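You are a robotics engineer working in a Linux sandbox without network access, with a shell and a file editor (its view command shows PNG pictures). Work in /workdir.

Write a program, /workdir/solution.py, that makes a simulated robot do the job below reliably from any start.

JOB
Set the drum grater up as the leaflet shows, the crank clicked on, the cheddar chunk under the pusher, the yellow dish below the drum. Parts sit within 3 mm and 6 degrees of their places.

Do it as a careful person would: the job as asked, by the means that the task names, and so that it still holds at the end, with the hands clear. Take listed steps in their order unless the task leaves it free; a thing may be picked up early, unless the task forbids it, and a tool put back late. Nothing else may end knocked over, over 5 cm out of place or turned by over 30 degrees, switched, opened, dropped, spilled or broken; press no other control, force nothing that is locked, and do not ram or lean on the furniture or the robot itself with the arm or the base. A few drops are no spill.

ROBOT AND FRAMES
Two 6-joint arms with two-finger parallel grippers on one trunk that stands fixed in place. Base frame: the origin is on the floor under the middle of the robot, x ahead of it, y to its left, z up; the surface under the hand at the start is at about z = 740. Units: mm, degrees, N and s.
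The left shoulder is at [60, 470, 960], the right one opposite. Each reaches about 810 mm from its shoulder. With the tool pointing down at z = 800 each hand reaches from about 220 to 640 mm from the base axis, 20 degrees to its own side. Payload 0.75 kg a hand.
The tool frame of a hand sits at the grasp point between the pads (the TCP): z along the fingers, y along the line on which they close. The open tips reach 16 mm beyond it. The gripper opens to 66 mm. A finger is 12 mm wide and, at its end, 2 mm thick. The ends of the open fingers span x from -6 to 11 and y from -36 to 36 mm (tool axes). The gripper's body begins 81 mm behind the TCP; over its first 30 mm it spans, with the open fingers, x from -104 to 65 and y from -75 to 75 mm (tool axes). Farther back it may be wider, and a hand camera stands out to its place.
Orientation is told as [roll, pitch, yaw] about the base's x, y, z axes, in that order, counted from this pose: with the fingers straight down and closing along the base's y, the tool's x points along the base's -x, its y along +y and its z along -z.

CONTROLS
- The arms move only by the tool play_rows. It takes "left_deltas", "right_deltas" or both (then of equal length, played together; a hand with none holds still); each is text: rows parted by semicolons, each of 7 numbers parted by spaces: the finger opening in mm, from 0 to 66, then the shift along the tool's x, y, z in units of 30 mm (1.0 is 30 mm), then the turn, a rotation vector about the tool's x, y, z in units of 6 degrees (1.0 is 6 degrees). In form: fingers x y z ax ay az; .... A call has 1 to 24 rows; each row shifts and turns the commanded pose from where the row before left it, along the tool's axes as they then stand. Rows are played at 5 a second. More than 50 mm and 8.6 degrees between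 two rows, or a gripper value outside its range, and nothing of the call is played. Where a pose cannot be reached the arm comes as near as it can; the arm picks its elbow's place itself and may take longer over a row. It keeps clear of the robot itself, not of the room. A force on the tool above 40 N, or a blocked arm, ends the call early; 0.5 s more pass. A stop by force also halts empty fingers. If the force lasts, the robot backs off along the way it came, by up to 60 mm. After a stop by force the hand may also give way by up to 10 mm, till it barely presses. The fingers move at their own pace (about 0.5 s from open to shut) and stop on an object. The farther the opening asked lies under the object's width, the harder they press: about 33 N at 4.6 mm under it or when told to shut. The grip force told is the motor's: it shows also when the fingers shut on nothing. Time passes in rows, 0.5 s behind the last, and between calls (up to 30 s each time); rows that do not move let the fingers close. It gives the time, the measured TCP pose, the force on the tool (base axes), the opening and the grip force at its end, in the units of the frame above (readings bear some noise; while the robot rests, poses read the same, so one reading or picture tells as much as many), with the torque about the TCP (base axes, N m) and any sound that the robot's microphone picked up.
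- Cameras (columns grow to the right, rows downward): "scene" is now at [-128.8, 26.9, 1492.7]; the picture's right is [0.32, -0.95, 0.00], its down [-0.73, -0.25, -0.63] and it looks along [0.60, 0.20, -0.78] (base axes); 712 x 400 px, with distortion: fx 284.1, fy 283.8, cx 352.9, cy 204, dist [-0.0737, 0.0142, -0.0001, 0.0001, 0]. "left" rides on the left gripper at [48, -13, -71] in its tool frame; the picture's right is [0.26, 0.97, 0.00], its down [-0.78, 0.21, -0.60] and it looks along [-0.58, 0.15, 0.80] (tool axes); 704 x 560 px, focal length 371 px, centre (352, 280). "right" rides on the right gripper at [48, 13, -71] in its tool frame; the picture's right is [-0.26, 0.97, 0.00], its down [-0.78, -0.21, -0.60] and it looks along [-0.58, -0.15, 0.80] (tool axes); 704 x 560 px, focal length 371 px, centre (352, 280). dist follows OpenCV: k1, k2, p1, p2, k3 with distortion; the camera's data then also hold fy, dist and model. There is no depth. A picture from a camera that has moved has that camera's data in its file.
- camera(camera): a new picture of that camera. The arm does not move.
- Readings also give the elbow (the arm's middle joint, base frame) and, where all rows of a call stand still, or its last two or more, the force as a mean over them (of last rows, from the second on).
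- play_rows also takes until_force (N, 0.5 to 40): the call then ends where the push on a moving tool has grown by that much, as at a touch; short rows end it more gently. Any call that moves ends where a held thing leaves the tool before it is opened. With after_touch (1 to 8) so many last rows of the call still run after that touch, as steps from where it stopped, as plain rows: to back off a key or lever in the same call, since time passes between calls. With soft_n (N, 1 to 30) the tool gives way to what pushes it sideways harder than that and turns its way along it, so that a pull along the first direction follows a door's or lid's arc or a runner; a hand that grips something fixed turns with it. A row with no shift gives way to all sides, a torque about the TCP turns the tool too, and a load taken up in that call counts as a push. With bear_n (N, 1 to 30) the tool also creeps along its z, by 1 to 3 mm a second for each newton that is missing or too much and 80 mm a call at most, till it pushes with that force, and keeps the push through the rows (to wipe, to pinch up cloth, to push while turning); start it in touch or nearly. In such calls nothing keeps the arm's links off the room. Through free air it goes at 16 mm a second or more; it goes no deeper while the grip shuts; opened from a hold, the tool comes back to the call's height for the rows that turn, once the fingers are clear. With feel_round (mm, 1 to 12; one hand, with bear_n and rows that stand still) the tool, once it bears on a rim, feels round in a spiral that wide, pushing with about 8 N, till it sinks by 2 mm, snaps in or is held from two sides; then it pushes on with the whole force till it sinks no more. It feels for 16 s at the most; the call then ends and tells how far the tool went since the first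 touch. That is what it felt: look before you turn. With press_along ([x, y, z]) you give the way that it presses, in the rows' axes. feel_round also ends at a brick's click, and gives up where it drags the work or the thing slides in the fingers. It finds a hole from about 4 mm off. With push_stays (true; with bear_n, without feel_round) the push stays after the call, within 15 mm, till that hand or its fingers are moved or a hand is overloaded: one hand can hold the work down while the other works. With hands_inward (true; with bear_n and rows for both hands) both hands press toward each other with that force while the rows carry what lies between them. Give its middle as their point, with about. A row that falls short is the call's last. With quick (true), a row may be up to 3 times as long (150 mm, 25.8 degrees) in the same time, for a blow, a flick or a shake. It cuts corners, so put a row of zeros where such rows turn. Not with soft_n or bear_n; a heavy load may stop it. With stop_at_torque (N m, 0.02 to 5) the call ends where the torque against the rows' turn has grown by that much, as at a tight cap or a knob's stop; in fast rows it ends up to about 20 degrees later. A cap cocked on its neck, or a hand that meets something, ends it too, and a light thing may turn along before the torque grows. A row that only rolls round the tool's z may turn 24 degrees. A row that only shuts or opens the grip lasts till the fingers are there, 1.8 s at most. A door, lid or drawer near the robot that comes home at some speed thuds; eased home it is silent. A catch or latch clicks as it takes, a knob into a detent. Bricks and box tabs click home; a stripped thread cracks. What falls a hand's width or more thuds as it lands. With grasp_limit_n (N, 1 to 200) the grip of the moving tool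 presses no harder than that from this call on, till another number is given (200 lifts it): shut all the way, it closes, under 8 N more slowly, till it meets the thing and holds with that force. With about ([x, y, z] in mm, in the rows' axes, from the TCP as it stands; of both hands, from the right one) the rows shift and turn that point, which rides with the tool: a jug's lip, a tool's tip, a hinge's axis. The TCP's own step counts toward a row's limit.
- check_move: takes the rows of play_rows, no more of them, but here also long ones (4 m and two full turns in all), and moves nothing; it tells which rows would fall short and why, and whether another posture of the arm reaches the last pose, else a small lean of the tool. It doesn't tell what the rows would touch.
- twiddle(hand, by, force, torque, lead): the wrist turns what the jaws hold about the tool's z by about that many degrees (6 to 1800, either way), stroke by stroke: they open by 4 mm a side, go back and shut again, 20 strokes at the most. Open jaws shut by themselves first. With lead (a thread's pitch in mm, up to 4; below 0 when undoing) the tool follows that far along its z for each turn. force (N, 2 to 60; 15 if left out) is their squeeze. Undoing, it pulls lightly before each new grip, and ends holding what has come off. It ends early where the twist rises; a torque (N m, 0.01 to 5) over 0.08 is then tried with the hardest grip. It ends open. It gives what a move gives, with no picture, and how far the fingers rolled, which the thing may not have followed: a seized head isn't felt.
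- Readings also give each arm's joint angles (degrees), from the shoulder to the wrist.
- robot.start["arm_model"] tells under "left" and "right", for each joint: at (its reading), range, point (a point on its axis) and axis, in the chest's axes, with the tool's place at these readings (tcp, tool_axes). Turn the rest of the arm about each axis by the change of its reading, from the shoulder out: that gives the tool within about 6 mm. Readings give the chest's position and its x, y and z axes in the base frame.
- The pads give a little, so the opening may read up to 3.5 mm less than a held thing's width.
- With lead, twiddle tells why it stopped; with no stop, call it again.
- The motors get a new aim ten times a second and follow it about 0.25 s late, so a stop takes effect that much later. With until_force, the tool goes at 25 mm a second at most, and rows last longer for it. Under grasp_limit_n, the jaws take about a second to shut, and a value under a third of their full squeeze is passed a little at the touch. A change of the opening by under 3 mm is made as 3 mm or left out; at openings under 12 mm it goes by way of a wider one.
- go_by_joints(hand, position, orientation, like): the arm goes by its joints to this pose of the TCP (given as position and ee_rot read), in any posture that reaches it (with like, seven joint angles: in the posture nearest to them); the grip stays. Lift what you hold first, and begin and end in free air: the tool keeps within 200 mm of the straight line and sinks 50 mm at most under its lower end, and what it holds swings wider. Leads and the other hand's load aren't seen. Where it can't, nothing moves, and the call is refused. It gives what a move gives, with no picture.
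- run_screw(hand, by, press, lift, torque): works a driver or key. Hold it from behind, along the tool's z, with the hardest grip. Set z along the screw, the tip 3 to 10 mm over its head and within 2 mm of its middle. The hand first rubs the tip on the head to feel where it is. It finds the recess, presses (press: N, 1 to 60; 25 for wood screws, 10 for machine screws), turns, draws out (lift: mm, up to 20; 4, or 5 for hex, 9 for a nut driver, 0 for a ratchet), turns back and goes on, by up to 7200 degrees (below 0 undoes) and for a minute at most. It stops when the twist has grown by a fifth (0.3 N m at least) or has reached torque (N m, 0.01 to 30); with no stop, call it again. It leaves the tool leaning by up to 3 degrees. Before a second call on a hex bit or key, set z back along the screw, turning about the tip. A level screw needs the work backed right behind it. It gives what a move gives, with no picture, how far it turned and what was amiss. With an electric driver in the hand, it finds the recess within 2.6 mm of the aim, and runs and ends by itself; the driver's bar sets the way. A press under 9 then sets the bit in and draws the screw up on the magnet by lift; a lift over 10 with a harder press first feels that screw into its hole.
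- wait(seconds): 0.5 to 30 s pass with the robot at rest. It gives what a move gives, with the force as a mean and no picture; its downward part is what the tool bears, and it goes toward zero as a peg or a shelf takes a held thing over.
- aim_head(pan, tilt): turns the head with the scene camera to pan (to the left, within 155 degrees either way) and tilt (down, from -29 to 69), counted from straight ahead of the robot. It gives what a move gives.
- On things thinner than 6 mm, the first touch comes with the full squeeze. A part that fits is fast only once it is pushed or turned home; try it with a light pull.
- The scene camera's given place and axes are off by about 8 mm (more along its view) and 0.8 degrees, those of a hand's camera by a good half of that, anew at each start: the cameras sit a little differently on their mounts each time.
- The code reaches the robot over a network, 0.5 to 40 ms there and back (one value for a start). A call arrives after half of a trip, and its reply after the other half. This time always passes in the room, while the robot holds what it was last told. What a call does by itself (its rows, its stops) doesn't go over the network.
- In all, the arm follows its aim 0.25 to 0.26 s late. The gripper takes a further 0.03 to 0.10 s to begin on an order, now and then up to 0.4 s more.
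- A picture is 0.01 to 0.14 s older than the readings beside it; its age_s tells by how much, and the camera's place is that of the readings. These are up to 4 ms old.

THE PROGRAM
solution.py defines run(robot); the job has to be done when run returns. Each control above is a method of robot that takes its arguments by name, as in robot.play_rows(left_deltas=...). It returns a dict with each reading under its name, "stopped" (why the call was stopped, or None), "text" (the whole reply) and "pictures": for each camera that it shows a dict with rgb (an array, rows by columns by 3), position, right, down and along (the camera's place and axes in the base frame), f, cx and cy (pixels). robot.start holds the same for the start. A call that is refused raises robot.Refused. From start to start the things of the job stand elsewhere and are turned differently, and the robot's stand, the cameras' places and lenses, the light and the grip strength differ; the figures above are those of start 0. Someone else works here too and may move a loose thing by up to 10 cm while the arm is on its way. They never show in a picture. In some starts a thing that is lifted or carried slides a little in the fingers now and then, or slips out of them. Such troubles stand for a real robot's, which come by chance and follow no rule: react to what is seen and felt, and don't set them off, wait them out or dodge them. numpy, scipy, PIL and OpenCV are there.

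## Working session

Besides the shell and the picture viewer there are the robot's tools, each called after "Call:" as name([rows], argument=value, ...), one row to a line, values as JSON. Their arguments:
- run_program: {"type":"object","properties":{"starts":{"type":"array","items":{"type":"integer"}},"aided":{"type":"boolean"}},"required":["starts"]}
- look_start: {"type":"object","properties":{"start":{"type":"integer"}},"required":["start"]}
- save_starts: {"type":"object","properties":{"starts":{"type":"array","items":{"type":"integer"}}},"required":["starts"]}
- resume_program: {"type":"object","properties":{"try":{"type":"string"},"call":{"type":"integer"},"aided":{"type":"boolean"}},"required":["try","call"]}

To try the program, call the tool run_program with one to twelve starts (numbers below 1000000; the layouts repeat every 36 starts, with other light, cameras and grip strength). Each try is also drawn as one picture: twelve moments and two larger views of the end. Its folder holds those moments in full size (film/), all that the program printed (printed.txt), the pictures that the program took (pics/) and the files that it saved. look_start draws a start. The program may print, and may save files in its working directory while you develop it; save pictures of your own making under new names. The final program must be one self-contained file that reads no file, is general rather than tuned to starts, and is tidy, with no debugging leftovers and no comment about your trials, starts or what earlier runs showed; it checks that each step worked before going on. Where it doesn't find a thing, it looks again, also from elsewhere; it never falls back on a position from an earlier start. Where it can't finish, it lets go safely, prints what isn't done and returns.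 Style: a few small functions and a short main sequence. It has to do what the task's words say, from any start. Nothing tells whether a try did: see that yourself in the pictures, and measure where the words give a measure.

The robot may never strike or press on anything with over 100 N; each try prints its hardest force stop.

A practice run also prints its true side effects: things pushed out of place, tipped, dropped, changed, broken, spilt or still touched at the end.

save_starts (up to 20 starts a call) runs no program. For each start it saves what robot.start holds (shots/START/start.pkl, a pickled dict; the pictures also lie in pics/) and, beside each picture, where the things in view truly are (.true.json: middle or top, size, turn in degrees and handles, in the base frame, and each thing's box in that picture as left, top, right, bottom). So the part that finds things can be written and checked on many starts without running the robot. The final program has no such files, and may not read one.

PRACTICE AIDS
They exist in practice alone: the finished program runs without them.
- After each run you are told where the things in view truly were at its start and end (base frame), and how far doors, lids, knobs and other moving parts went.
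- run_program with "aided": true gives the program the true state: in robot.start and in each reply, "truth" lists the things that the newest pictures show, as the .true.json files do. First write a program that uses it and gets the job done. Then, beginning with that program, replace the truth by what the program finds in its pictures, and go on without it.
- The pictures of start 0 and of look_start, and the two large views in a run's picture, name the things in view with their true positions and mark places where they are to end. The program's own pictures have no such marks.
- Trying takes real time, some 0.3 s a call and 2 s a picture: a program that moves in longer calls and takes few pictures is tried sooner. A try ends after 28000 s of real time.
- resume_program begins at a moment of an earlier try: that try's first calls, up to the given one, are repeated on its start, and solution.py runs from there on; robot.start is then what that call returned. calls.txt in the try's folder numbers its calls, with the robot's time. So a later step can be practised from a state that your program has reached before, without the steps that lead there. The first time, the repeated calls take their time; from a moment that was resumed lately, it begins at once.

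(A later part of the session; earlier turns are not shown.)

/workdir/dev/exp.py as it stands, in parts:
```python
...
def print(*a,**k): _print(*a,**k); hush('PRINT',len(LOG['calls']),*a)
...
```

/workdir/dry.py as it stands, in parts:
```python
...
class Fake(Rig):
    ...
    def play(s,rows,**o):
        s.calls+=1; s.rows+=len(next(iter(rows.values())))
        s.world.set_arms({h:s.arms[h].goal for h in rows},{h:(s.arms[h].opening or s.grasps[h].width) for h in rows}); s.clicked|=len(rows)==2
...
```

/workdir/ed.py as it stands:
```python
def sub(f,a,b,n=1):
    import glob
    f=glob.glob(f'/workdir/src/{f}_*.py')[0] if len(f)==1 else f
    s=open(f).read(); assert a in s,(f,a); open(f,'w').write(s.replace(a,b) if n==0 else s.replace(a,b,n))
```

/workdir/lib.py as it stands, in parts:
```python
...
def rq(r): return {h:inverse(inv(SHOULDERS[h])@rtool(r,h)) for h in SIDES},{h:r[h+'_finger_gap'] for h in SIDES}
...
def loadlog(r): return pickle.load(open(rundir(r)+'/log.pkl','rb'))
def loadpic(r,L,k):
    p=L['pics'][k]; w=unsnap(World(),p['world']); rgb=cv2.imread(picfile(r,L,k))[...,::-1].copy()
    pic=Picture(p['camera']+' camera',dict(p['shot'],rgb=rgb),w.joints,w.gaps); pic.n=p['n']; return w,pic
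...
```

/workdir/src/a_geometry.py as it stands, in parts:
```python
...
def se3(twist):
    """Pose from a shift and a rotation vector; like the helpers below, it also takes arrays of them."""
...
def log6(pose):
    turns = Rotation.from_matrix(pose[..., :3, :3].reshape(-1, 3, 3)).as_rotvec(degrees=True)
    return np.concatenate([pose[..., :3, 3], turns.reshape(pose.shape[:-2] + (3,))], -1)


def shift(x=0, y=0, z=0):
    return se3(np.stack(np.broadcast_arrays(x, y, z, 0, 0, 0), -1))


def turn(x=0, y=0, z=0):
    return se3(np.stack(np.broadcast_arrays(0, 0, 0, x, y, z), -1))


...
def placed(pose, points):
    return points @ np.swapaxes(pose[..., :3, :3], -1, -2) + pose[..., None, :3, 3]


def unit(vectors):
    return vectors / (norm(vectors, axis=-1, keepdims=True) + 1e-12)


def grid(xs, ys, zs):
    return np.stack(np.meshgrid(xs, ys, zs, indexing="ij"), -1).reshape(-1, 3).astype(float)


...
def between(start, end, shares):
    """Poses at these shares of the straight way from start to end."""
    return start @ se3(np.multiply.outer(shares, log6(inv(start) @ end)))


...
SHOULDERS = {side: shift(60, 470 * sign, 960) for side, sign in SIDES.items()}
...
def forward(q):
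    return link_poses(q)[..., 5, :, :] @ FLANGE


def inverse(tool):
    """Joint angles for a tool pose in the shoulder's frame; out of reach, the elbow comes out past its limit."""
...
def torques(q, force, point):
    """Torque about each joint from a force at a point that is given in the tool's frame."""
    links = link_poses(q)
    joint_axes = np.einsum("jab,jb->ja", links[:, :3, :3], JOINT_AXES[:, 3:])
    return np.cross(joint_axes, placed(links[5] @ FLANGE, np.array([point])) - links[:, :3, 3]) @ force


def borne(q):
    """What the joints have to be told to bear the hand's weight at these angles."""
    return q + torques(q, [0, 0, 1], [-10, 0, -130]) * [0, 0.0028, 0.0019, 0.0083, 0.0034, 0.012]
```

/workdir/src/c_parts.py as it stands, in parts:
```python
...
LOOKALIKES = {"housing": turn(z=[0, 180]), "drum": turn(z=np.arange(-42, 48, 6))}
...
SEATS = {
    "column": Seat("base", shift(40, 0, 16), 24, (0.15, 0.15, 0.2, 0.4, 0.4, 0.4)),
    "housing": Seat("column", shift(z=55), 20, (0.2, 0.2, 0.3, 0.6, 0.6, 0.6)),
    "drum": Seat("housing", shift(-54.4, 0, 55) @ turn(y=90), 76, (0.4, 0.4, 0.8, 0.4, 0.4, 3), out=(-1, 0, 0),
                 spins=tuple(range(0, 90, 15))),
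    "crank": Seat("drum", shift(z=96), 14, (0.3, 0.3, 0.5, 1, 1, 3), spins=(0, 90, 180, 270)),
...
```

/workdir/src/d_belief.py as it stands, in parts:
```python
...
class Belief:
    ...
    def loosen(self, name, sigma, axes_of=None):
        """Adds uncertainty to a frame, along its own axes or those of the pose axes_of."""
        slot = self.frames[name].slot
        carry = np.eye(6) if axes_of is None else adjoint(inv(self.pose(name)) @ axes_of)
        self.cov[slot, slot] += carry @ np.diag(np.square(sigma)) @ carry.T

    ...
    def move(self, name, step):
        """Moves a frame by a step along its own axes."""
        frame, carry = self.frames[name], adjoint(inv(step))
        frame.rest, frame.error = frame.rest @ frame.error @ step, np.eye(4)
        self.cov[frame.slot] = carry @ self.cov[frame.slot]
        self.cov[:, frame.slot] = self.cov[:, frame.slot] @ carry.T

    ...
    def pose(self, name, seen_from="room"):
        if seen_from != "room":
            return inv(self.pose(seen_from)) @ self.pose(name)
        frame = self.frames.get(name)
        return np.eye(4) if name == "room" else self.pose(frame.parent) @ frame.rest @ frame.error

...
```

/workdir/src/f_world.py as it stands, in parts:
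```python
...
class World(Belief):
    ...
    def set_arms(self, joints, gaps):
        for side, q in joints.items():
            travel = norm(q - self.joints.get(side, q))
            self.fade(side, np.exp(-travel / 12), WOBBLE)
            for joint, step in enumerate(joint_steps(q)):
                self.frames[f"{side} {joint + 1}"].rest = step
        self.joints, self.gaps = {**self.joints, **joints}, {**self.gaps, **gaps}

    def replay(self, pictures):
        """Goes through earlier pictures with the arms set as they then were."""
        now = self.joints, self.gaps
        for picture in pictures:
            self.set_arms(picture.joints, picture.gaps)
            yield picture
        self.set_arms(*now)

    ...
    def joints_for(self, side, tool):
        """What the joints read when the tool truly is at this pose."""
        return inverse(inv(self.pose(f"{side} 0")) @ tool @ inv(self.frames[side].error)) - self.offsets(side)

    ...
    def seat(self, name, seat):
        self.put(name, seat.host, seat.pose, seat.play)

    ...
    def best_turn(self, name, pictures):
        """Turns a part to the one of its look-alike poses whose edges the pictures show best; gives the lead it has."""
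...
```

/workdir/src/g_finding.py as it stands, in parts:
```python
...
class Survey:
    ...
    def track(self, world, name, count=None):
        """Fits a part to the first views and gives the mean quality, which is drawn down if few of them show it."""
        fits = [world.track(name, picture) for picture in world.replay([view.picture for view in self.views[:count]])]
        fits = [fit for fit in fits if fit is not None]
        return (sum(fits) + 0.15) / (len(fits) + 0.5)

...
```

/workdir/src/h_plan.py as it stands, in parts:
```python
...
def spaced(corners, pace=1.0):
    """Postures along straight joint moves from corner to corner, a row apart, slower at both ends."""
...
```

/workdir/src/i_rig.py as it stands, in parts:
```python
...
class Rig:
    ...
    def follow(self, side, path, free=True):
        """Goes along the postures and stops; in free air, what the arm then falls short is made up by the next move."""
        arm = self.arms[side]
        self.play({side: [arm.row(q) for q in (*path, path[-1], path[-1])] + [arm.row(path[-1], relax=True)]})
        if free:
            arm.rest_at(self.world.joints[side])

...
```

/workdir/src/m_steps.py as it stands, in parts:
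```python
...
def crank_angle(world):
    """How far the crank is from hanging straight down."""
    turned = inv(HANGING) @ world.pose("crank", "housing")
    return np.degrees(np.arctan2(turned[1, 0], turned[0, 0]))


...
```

View /workdir/v/a.png

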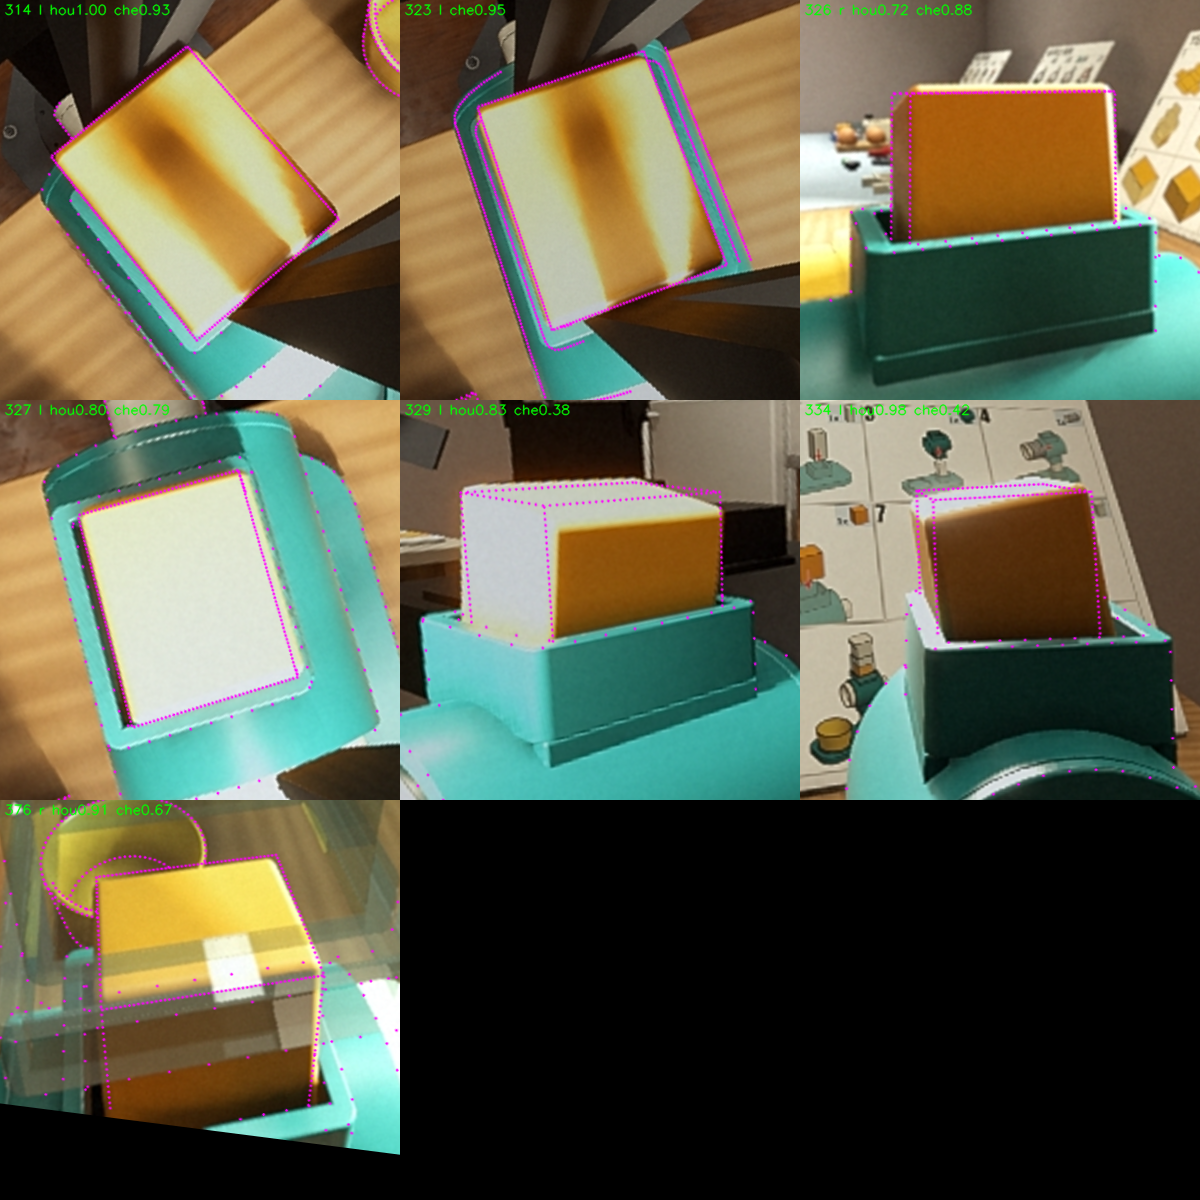

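```bash
cd /workdir && cat > t.py <<'E'
from lib import *
for r in ['029_start76','028_start72','028_start73','027_start47']:
    L=loadlog(r)
    ks=[k for k,p in enumerate(L['pics']) if 'cheddar' in p['world']['frames'] and p['world']['frames']['cheddar'][0]=='housing']
    print(r,len(ks))
    last=None
    for grp in [ks[:4],ks[4:8],ks[-7:]]:
        w,_=loadpic(r,L,grp[0]); w.seat('cheddar',SEATS['cheddar']); w.loosen('cheddar',[1,2,1,8,2,2]); Q=[]
        w.loosen('crank',[0,0,0,0,0,8])
        for k in grp:
            w2,pic=loadpic(r,L,k); w.set_arms(pic.joints,pic.gaps)
            w.track('housing',pic); Q.append(w.track('cheddar',pic)); w.track('crank',pic)
        T=inv(SEATS['cheddar'].pose)@w.pose('cheddar','housing')
        X=inv(SEATS['drum'].pose@SEATS['crank'].pose)@w.pose('crank','housing')
        print(' ',L['pics'][grp[0]]['n'],log6(T),'top',(T@shift(z=42))[:2,3],[None if q is None else round(float(q),2) for q in Q],'crank',log6(X)[5].round(1))
E
OMP_NUM_THREADS=1 python3 t.py; grep -i -A14 'truly' runs/029_start76/*.txt | head -5; ls runs/029_start76
```

```text
029_start76 127
  326 [-1.1  -0.82 -1.07  6.4  -0.67 -0.38] top [-1.61 -5.5 ] [0.85, 0.83, 0.26, 0.5] crank 2.1
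  334 [-1.31  1.71 -0.46 10.75  1.08  0.41] top [-0.5  -6.12] [0.96, 0.31, 0.76, 0.65] crank 1.3
  745 [-0.01  1.58 -0.34  8.95  1.67 -0.6 ] top [ 1.18 -4.96] [0.53, 0.94, 0.64, None, 0.61, None, 0.56] crank 3.9
028_start72 52
  287 [ 0.06 -0.4  -1.01 -6.83  1.56  1.76] top [1.12 4.61] [0.85, 0.81, None, None] crank 2.4
  299 [ 0.  0.  0. -0. -0. -0.] top [ 0. -0.] [None, None, None, None] crank 2.3
  455 [ 0.18  1.08 -0.22 -1.37  0.88 -1.09] top [0.84 2.08] [0.83, 0.83, 0.73, 1.0, 0.83, 0.83, None] crank 2.7
028_start73 70
  313 [-0.09  0.23 -1.44 -2.67  0.2  -0.18] top [0.06 2.19] [0.95, 0.69, 0.91, 0.93] crank 3.6
  326 [ 1.04  0.16 -1.52 -3.45 -2.29  2.61] top [-0.7   2.65] [None, None, 0.87, 0.68] crank 3.4
  527 [-0.36 -0.92 -0.56 -3.89  0.17  0.85] top [-0.26  1.93] [0.58, 0.88, 0.84, None, 0.63, 0.62, 0.57] crank 2.0
027_start47 26
  373 [ 0.  0.  0. -0.  0. -0.] top [0. 0.] [None, None, None, None] crank -2.2
  387 [-0.  0. -0. -0. -0.  0.] top [-0. -0.] [None, None, None, None] crank -2.2
  442 [ 1.22 -0.59 -1.04  0.9   1.71 -0.89] top [ 2.46 -1.25] [0.9, 0.82, 0.68, 0.94, 0.82, 0.69, 0.63] crank -1.1
calls.txt
film
film.png
log.pkl
pics
printed.txt
solution.py
```

```bash
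cd /workdir && cat > t.py <<'E'
from lib import *
LOOKALIKES['crank']=turn(z=np.arange(0,360,5))
r='029_start74'; L=loadlog(r)
for sel in [(350,351),(353,),(356,),(358,),range(359,384)]:
    ks=[k for k,p in enumerate(L['pics']) if p['n'] in sel]
    w,_=loadpic(r,L,ks[0]); w.seat('crank',SEATS['crank']); w.frames['drum'].rest=SEATS['drum'].pose@turn(z=77)
    pics=[loadpic(r,L,k)[1] for k in ks]
    t=time.time(); lead=w.best_turn('crank',pics); t=time.time()-t
    a=crank_angle(w); w.loosen('crank',[0.5,0.5,1.5,0,0,4])
    Q=[w.track('crank',p) for p in w.replay(pics)]
    print(sel,'lead',round(lead),round(t,1),'s',a,crank_angle(w),Q,log6(inv(SEATS['crank'].pose)@w.pose('crank','drum'))[:3])
E
OMP_NUM_THREADS=1 python3 t.py
```

```text
(350, 351) lead 490 1.9 s 87.0 84.13092365999013 [np.float32(0.39086035), np.float32(0.69153696)] [-0.06 -0.01 -0.35]
(353,) lead 1010 0.7 s -5.300168453008467 -4.92661685744867 [np.float32(0.9598284)] [ 0.02 -0.08  0.74]
(356,) lead 508 0.7 s -5.401193371638249 -4.935185099641014 [np.float32(0.95427144)] [ 0.2  -0.33  0.31]
(358,) lead 656 0.8 s -5.560310104153527 -4.777831739569917 [np.float32(0.9469581)] [ 0.09 -0.26 -0.17]
range(359, 384) lead 2427 6.7 s -5.538957601067273 -5.2588465795235235 [np.float32(0.8767799), None, None, np.float32(0.87254524), np.float32(0.7458194), np.float32(0.9640288), None] [-0.26  0.2   0.45]
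```

```bash
cd /workdir && python3 - <<'E'
import pickle,glob,numpy as np
for r in sorted(glob.glob('runs/*')):
    try: L=pickle.load(open(r+'/log.pkl','rb'))
    except Exception: continue
    S=L.get('say',[])
    g=[s for s in S if s.startswith(('guide base','dragged'))]
    if g: print(r,g)
L=pickle.load(open('runs/029_start74/log.pkl','rb'))
for n,name,kw,r in L['calls']:
    if (68<=n<=77 or 106<=n<=113) and 'left_force' in r: print(n,len(kw.get('left_deltas','').split(';')),r['t'],r['left_position'],r['left_ee_rot'],r['left_force'],r['left_wrist_torque'],r['left_finger_gap'],r['left_joint angles'])
E
grep -i base shots/2/pics/000_scene.true.json | head; python3 -c "
import json
for t in json.load(open('/workdir/shots/2/pics/000_scene.true.json'))['things']:
    if 'base' in t['name']: print(t)"
```

```text
runs/028_start74 ['guide base left 7 tilt 29 sk 0', 'guide base left 7 tilt 29 sk 0', 'guide base left 7 tilt 29 sk 0', 'guide base left 7 tilt 29 sk 0', 'guide base left 7 tilt 29 sk 0', 'guide base left 7 tilt 29 sk 0', 'guide base left 7 tilt 29 sk 0', 'guide base left 7 tilt 29 sk 0', 'guide base left 7 tilt 29 sk 0', 'guide base left 7 tilt 29 sk 0', 'guide base left 7 tilt 29 sk 0', 'guide base left 7 tilt 29 sk 0', 'guide base left 7 tilt 29 sk 0', 'guide base left 7 tilt 29 sk 0', 'guide base left 7 tilt 29 sk 0', 'guide base left 7 tilt 29 sk 0']
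runs/029_start74 ['guide base left 7 tilt 30 sk 0', 'guide base left 7 tilt 44 sk 0', 'dragged 53.4 -22.4 -0.2 0.1 0.0 7.7']
68 5 173.9 [528.5, 173.5, 787.7] [-0.3, -32.1, 7.7] [4.6, -5.1, -2.1] [0.09, 0.08, 0.03] 60.0 [40.5, 41.6, 0.0, 87.2, -41.9, 35.9, 79.3]
69 4 175.4 [530.9, 181.2, 779.0] [0.5, -31.2, 7.5] [-1.4, 1.3, -0.5] [0.08, 0.05, 0.12] 60.0 [39.5, 42.5, 0.0, 87.1, -41.2, 35.7, 78.1]
70 4 176.7 [533.0, 174.5, 780.0] [0.1, -31.8, 7.0] [1.1, -0.8, -1.7] [-0.1, 0.04, -0.06] 60.0 [39.9, 43.0, 0.0, 86.2, -41.7, 35.4, 78.2]
71 4 178.1 [532.4, 175.2, 781.2] [-0.4, -32.0, 7.6] [5.4, -5.3, -1.7] [0.09, 0.06, 0.01] 60.0 [39.9, 42.6, 0.0, 86.7, -42.0, 35.2, 79.0]
72 2 179.2 [532.4, 176.5, 780.9] [-0.2, -31.8, 7.7] [-1.0, 0.0, -0.2] [0.41, -0.29, 0.47] 43.8 [39.8, 42.6, 0.0, 86.7, -41.8, 35.4, 78.8]
73 24 182.1 [555.0, 155.1, 779.0] [3.8, -31.3, 8.7] [7.5, -7.7, -0.3] [0.16, 0.08, 0.11] 44.4 [41.0, 50.0, 0.0, 71.8, -37.3, 46.3, 74.2]
74 4 183.4 [554.8, 155.0, 778.8] [3.6, -31.3, 8.7] [10.3, -9.6, -11.3] [0.29, 0.01, 0.02] 44.4 [41.0, 49.9, 0.0, 71.9, -37.3, 46.1, 74.2]
75 2 184.6 [556.9, 153.6, 787.9] [2.9, -31.9, 9.1] [3.9, -2.7, -4.2] [-0.15, 0.02, 0.02] 60.4 [41.0, 49.1, 0.0, 71.9, -37.3, 46.1, 74.2]
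76 10 187.1 [533.6, 149.5, 852.5] [1.3, -33.4, 10.1] [-0.4, 0.0, 0.0] [0.11, 0.09, 0.03] 60.4 [43.2, 39.1, 0.0, 78.0, -37.0, 49.1, 75.1]
77 16 190.9 [399.5, 377.5, 1066.7] [0.4, -5.2, -15.1] [3.6, -1.6, 3.4] [0.07, 0.14, 0.02] 60.4 [15.5, -4.8, 0.0, 94.5, -0.5, 85.2, 0.4]
106 4 272.7 [532.6, 154.1, 769.7] [-8.3, -41.8, -80.3] [-3.8, 1.7, -1.7] [-0.05, -0.14, 0.07] 56.0 [20.7, 51.9, 0.0, 75.2, 54.2, 52.2, -97.4]
107 4 274.0 [537.3, 153.1, 772.2] [-7.4, -42.0, -80.5] [-1.8, 1.3, -1.9] [-0.02, -0.11, 0.04] 56.0 [20.7, 51.9, 0.0, 74.6, 54.1, 51.9, -97.0]
108 2 275.2 [535.3, 152.8, 772.1] [-7.8, -41.9, -80.4] [8.5, -2.4, -0.1] [0.07, 0.55, -0.47] 39.8 [20.8, 51.9, 0.0, 74.8, 54.0, 52.1, -97.0]
109 18 279.4 [552.6, 92.4, 765.8] [-6.7, -40.4, -79.4] [7.9, 6.0, -3.3] [0.09, 0.44, -0.06] 40.0 [26.6, 59.2, 0.0, 59.8, 48.4, 51.3, -83.6]
110 4 280.7 [552.0, 91.7, 765.7] [-6.7, -40.5, -79.5] [10.7, 6.8, -1.8] [-0.03, 0.62, -0.25] 39.8 [26.7, 59.2, 0.0, 59.8, 48.4, 51.2, -83.6]
111 2 281.9 [542.9, 77.0, 767.0] [-6.7, -40.9, -80.6] [4.0, 3.0, -3.1] [-0.05, 0.09, 0.08] 56.8 [28.3, 59.2, 0.0, 59.8, 49.0, 50.8, -83.6]
112 8 284.0 [511.4, 78.6, 808.7] [-7.5, -41.6, -84.3] [-0.7, 0.1, -0.2] [0.11, -0.01, 0.05] 55.8 [29.1, 50.7, 0.0, 68.8, 50.0, 53.3, -86.8]
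113 15 287.8 [546.9, 99.6, 819.8] [-14.3, -23.9, -37.9] [-0.4, -0.1, -0.2] [0.06, 0.04, 0.0] 65.8 [31.9, 47.7, 0.0, 66.1, 23.4, 46.3, -22.4]
{"time_s": 0.0, "things": [{"name": "grater base", "centre": [530.0, 141.0, 760.0], "size": [200.0, 104.0, 40.0], "yaw": 94.0, "tilt": 0, "foot_top_z": [740.0, 780.0], "box": [366, 205, 438, 246]}, {"name": "grater column", "centre": [391.0, 38.0, 777.0], "size": [30.0, 26.0, 75.0], "yaw": -13.0, "tilt": 0, "foot_top_z": [740.0, 815.0], "box": [417, 253, 436, 281]}, {"name": "grater housing", "centre": [541.0, 327.0, 790.0], "size": [80.0, 67.0, 101.0], "yaw": -136.0, "tilt": 0, "foot_top_z": [740.0, 841.0], "box": [331, 177, 360, 212]}, {"name": "shredding drum", "centre": [379.0, 144.0, 795.0], "size": [56.0, 56.0, 110.0], "yaw": -59.0, "tilt": 0, "foot_top_z": [740.0, 850.0], "box": [374, 236, 398, 274]}, {"name": "cheddar chunk", "centre": [574.0, -14.0, 761.0], "size": [38.0, 30.0, 42.0], "yaw": -144.0, "tilt": 0, "foot_top_z": [740.0, 782.0], "box": [449, 217, 467, 237]}, {"name": "feed chute", "centre": [302.0, -73.0, 770.0], "size": [57.0, 49.0, 60.0], "yaw": 70.0, "tilt": 0, "foot_top_z": [740.0, 800.0], "box": [445, 296, 479, 335]}, {"name": "food pusher", "centre": [397.0, -160.0, 773.0], "size": [52.0, 44.0, 66.0], "yaw": 174.0, "tilt": 0, "foot_top_z": [740.0, 806.0], "box": [492, 274, 520, 308]}, {"name": "yellow dish", "centre": [318.0, 355.0, 761.0], "size": [86.0, 84.0, 43.0], "yaw": -83.0, "tilt": 0, "foot_top_z": [740.0, 783.0], "box": [285, 236, 319, 268]}, {"name": "grater crank", "centre": [486.0, -70.0, 752.0], "size": [91.0, 24.0, 46.0], "yaw": -94.0, "tilt": 86, "foot_top_z": [737.0, 768.0], "box": [455, 244, 490, 272]}, {"name": "cinnamon tin", "centre": [435.0, 420.0, 748.0], "size": [62.0, 42.0, 17.0], "yaw":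 0.0, "tilt": 0, "foot_top_z": [740.0, 757.0], "box": [292, 209, 314, 229]}, {"name": "yellow mailer right inner wall", "centre": [390.0, 527.0, 741.0], "handles": [[390.0, 506.0, 741.0]], "moves": "turns", "axis": [-1.0, 0.0, 0.0], "pivot": [390.0, 556.0, 741.0], "now": 0.0, "shut_open": [90.0, 0.0], "box": [246, 206, 281, 235]}, {"name": "leaflet", "centre": [750.0, 62.0, 873.0], "size": [420.0, 193.0, 265.0], "yaw": -95.0, "tilt": 0, "foot_top_z": [740.0, 1005.0], "box": [374, 92, 542, 229]}]}
{'name': 'grater base', 'centre': [530.0, 141.0, 760.0], 'size': [200.0, 104.0, 40.0], 'yaw': 94.0, 'tilt': 0, 'foot_top_z': [740.0, 780.0], 'box': [366, 205, 438, 246]}
```

View /workdir/runs/029_start74/film.png

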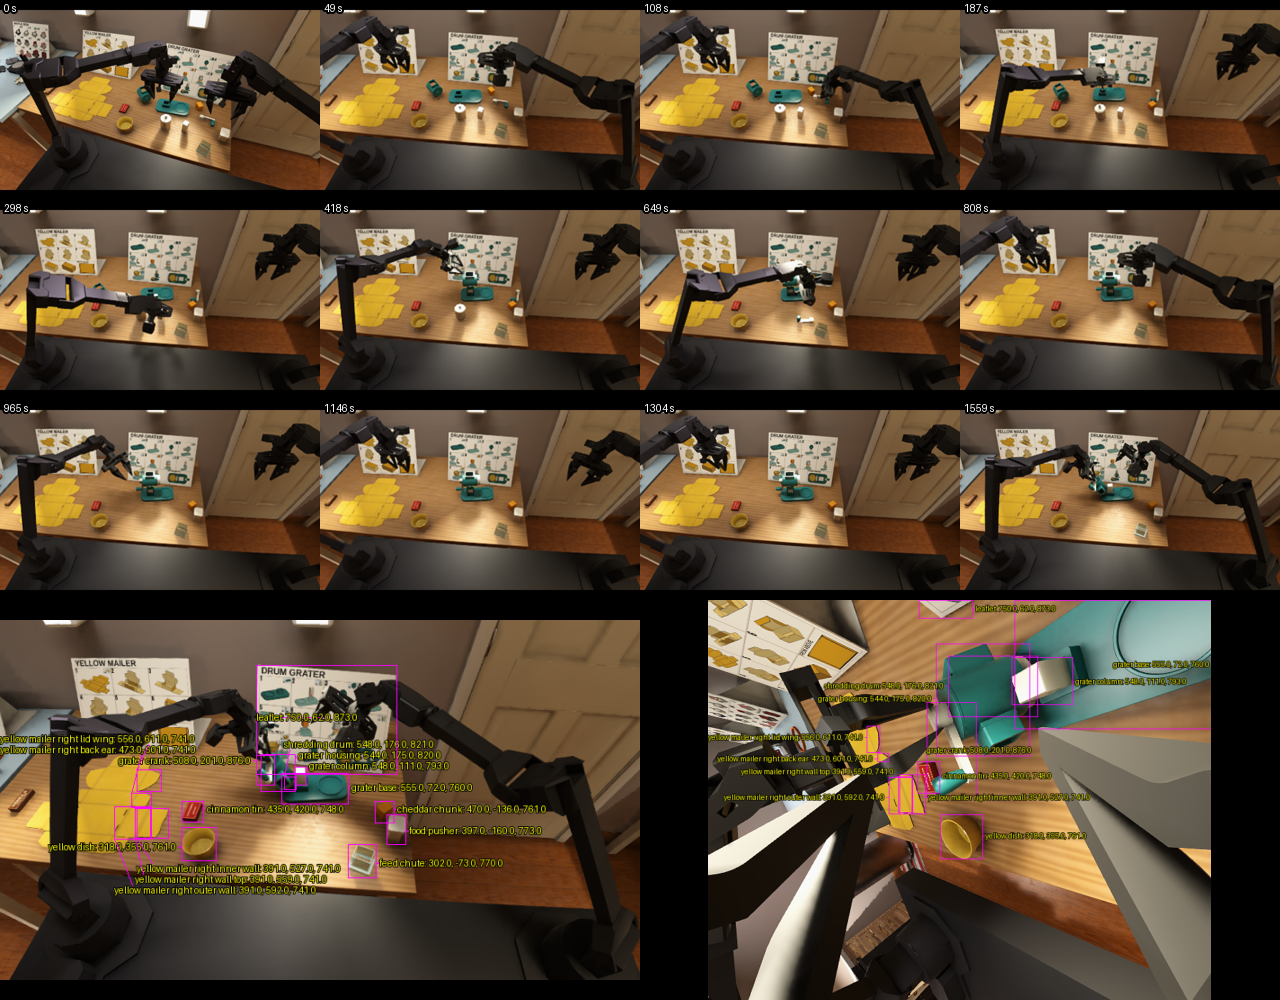

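```bash
cd /workdir && cat > t.py <<'E'
from lib import *
L=loadlog('029_start74')
C={n:(kw,r) for n,name,kw,r in L['calls']}
for a,b in ((72,73),(108,109)):
    q=rq(C[a][1])[0]['left']; aim=forward(borne(q)); print('start',q,(SHOULDERS['left']@forward(q))[:3,3])
    for k,row in enumerate(C[b][0]['left_deltas'].split(';')):
        aim=aim@se3(np.array(row.split()[1:],float)*[30,30,30,6,6,6]); qq=inverse(aim); q0=qq-(borne(qq)-qq)
        if k%3==2: print(k+1,q0,(SHOULDERS['left']@forward(q0))[:3,3])
    print('end',rq(C[b][1])[0]['left'],C[b][1]['left_position']); print(C[b][1]['text'])
E
OMP_NUM_THREADS=1 python3 t.py | cut -c1-200; ls runs/029_start74/film; cat runs/029_start74/calls.txt | sed -n 70,76p | cut -c1-200
```

```text
start [-39.84  42.47  86.79  41.86  35.38 -78.98] [532.4 176.5 780.9]
3 [-41.56  45.27  82.57  39.99  37.87 -77.31] [530.8  158.05 773.34]
6 [-43.31  47.59  77.82  38.48  40.45 -76.34] [531.36 136.64 773.22]
9 [-44.91  50.04  72.81  37.06  43.1  -75.3 ] [531.75 116.03 773.07]
12 [-46.28  52.52  67.78  35.8   45.7  -74.24] [532.22  97.41 772.93]
15 [-47.45  54.99  62.74  34.68  48.26 -73.19] [532.64  80.65 772.78]
18 [-48.46  57.47  57.7   33.67  50.78 -72.13] [532.98  65.62 772.64]
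21 [-49.21  59.54  53.49  32.9   52.86 -71.25] [533.08  54.24 772.51]
24 [-48.91  58.61  53.9   32.95  52.79 -71.47] [536.07  55.83 780.43]
end [-41.06  49.9   71.85  37.31  46.34 -74.28] [555.0, 155.1, 779.0]
t: 182.1
left_position: [555.0, 155.1, 779.0]
left_ee_rot: [3.8, -31.3, 8.7]
left_force: [7.5, -7.7, -0.3]
left_wrist_torque: [0.16, 0.08, 0.11]
left_finger_gap: 44.4
left_grip_force: 33.0
left_joint angles: [41.0, 50.0, 0.0, 71.8, -37.3, 46.3, 74.2]
left_elbow: [262.0, 294.1, 1107.0]
right_position: [399.3, -379.0, 1067.0]
right_ee_rot: [-0.2, -5.4, 14.9]
right_force: [0.4, 1.1, 0.2]
right_wrist_torque: [0.0, -0.01, 0.01]
right_finger_gap: 45.6
right_grip_force: 0.0
right_joint angles: [15.2, -5.1, 0.0, 94.7, -0.3, 85.1, 0.2]
right_elbow: [92.1, -461.1, 1264.0]
left joints allow a turn about the tool's z of: [250.0, -100.0]
chest position: [-0.1, -0.2, 960.2]
chest axes: [[1.0, -0.0001, 0.0001], [0.0001, 1.0, 0.0], [-0.0001, 0.0, 1.0]]
head pan, tilt: [4.1, 49.9]
stops so far: 1, the hardest at 40 N
stopped in row 12 (left hand): the force on the tool passed its limit at 40 N (the readings are from after the stop); the commanded pose is now the measured one
start [-20.79  51.74  74.91 -54.16  52.07  97.03] [535.3 152.8 772.1]
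3 [-23.04  53.59  72.83 -53.57  51.73  94.9 ] [528.48 133.5  763.14]
6 [-25.29  54.88  70.09 -52.84  51.45  92.4 ] [525.48 112.2  762.7 ]
9 [-27.48  56.4   66.9  -51.87  51.35  89.64] [522.56  90.9  762.21]
12 [-29.61  58.17  63.17 -50.64  51.58  86.62] [519.38  69.61 761.68]
15 [-31.33  59.85  59.65 -49.44  51.91  83.89] [516.82  51.9  761.19]
18 [-31.03  58.94  60.06 -49.48  51.84  84.1 ] [520.14  53.68 768.73]
end [-26.64  59.04  60.05 -48.45  51.18  83.54] [552.6, 92.4, 765.8]
t: 279.4
left_position: [552.6, 92.4, 765.8]
left_ee_rot: [-6.7, -40.4, -79.4]
left_force: [7.9, 6.0, -3.3]
left_wrist_torque: [0.09, 0.44, -0.06]
left_finger_gap: 40.0
left_grip_force: 33.0
left_joint angles: [26.6, 59.2, 0.0, 59.8, 48.4, 51.3, -83.6]
left_elbow: [318.0, 341.1, 1062.0]
right_position: [399.1, -381.8, 1066.8]
right_ee_rot: [-0.3, -5.6, 15.4]
right_force: [1.4, 0.3, 0.4]
right_wrist_torque: [-0.01, 0.01, 0.0]
right_finger_gap: 65.6
right_grip_force: 0.1
right_joint angles: [14.7, -5.4, 0.0, 95.1, -0.2, 84.8, -0.8]
right_elbow: [89.9, -462.1, 1264.0]
left joints allow a turn about the tool's z of: [90.0, -260.0]
chest position: [0.1, 0.0, 960.2]
chest axes: [[1.0, 0.0, -0.0001], [0.0, 1.0, -0.0002], [0.0001, 0.0002, 1.0]]
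head pan, tilt: [4.1, 49.9]
stops so far: 1, the hardest at 40 N
00_0s.png
01_49s.png
02_108s.png
03_187s.png
04_298s.png
05_418s.png
06_649s.png
07_808s.png
08_965s.png
09_1146s.png
10_1304s.png
11_1559s.png
70 176.7 s play_rows
71 178.1 s play_rows
72 179.2 s play_rows
73 182.1 s play_rows
74 183.4 s play_rows
75 184.6 s play_rows
76 187.1 s play_rows
```

```bash
cd /workdir && cat ed.py && cat > t.py <<'E'
from ed import sub
# rows take joint loads
sub('i','''    def row(self, q, relax=False, force=(0, 0, 0), point=(0, 0, 0)):
        """The row that leads to a posture, in which a point of the tool is to press with some force."""''','''    def row(self, q, relax=False, load=0):
        """The row that leads to a posture, in which the joints are to bear some more torque."""''')
sub('i','COMPLIANCE * torques(q, force, point))','COMPLIANCE * load)')
sub('k','return self.rig.arms[self.side].row(q, relax, force, tip[:3, 3])','return self.rig.arms[self.side].row(q, relax, torques(q, force, tip[:3, 3]))')
# hauling
sub('l','''def drag(rig, way):
    """Pinches the base, low down, by its socket or its ring and leads it over the table, as far along the way as one hold allows."""''','''def haul(rig, side, way):
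    """Pulls the held base along the way, step by step and as hard as it turns out to need."""
    world, arm, effort, load = rig.world, rig.arms[side], 8, np.zeros(6)
    way, hold = np.concatenate([between(a, b, np.linspace(0, 1, 8)) for a, b in zip(way, way[1:])]), world.pose(side, "base")
    for _ in range(60):
        feet = placed(world.pose("base"), FEET)
        pulls = (placed(way, FEET) - feet) * [1, 1, 0]
        lags = norm(pulls, axis=2).mean(1)
        if lags[-1] < 7 or effort > 28:
            break
        ahead = np.flatnonzero(lags < lags.min() + 12)[-1]
        q, points = world.joints_for(side, way[ahead] @ hold), placed(world.pose("room", side), feet)
        need = effort * np.mean([torques(q, pull, point) for pull, point in zip(unit(pulls[ahead]), points)], 0)
        ramp = zip(np.linspace(arm.goal, q, 5)[1:], np.linspace(load, need, 5)[1:])
        rig.play({side: [arm.row(posture, load=share) for posture, share in ramp]})
        gained = ((placed(world.pose("base"), FEET) - feet) * unit(pulls[ahead])).sum(1).mean()
        effort, load = effort + np.clip(0.3 * (lags[ahead] - gained) - 1, -4, 2.5), need
    ramp = zip(np.linspace(arm.goal, world.joints[side], 5), np.linspace(load, 0, 5))
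    rig.play({side: [arm.row(posture, True, share) for posture, share in ramp]})


def drag(rig, way):
    """Pinches the base, low down, by its socket or its ring and takes it as far along the way as one hold allows."""''')
sub('l','''    rig.follow(move.side, spaced(world.joints_for(move.side, way[:stops[move.index] + 1] @ grasp.pose), 0.25))
''','''    haul(rig, move.side, way[:stops[move.index] + 1])
''')
sub('l','''

def shaft_side''','''FEET = grid([-70, 70], [-30, 30], 0)


def shaft_side''')
E
python3 t.py && sed -n 1,10p src/l_site.py; cat dry.py | head -60
```

```text
def sub(f,a,b,n=1):
    import glob
    f=glob.glob(f'/workdir/src/{f}_*.py')[0] if len(f)==1 else f
    s=open(f).read(); assert a in s,(f,a); open(f,'w').write(s.replace(a,b) if n==0 else s.replace(a,b,n))
# ----------------------------------------------------------------------------------------------------------------- site

FOOTPRINT = SHAPES["base"].corners[SHAPES["base"].corners[:, 2] == 0]
FEET = grid([-70, 70], [-30, 30], 0)


def shaft_side(base):
    """The hand on whose side the drum's shaft will stand out."""
    return "left" if base[1, 0] > 0 else "right"

# offline dry run: python3 dry.py layouts...
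from lib import *
import traceback
W=pickle.load(open('/workdir/W.pkl','rb'))
def mkworld(s):
    d=W[s]; w=World(); w.set_arms(dict(PARK),{h:66 for h in SIDES})
    for n,p in d['parts'].items(): w.add_part(n,p,[.3]*6)
    w.fixtures,w.margins=d['fixtures'],d['margins']
    if not len(d['leaflets']): w.fixtures=np.r_[w.fixtures,placed(shift({24:660,33:755}[s],20,740)@turn(z=-90),SHAPES['leaflet'].surface[0][::2])]
    return w
class Fake(Rig):
    def __init__(s,w): s.world=w; s.grasps={}; s.clicked=False; s.arms={h:Arm(w.joints[h]) for h in SIDES}; s.newest=None; s.calls=0; s.rows=0
    def play(s,rows,**o):
        s.calls+=1; s.rows+=len(next(iter(rows.values())))
        s.world.set_arms({h:s.arms[h].goal for h in rows},{h:(s.arms[h].opening or s.grasps[h].width) for h in rows}); s.clicked|=len(rows)==2
    def picture(s,c,shot=None):
        import types; s.calls+=1; s.newest=types.SimpleNamespace(joints=s.world.joints,gaps=s.world.gaps)
World.track=lambda *a,**k: .9
World.best_turn=lambda *a: 99
G=sys.modules['lib'].__dict__; LOG=[]
def wrap(n,f):
    g=G[n]
    def h(*a,**k):
        try: r=g(*a,**k)
        except Trouble as e: LOG.append(f'!{n}' if n in('fetch','drag','turn_crank','hold_drum') else ''); raise
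        LOG.append(f(r,*a,**k)); return r
    G[n]=h
def sock(M): return f"{(M@shift(40))[0,3]:.0f},{(M@shift(40))[1,3]:.0f},{np.degrees(np.arctan2(M[1,0],M[0,0])):.0f}"
wrap('pick',lambda r,rig,n,h,g: n[:3]+h[0].upper()); wrap('set_aside',lambda *a:'>'); wrap('drag',lambda r,rig,w:f"DRAG({sock(rig.world.pose('base'))})"); wrap('turn_crank',lambda *a:'TURN'); wrap('fetch',lambda *a:''); wrap('hold_drum',lambda *a:'')
if __name__=='__main__':
  for s in map(int,sys.argv[1:]):
    LOG.clear(); rig=Fake(mkworld(s)); t=time.time(); s0=sock(rig.world.pose('base'))
    try: prepare(rig); LOG.append('|'); assemble(rig); res='ok'
    except Trouble as e: res=f'FAIL {e} @'+'/'.join(f.name for f in traceback.extract_tb(e.__traceback__)[1:] if f.name!='h')
    print(s,s0,res,' '.join(filter(None,LOG)).replace(' >','>'),f'calls {rig.calls} {time.time()-t:.0f}s',flush=True)
```

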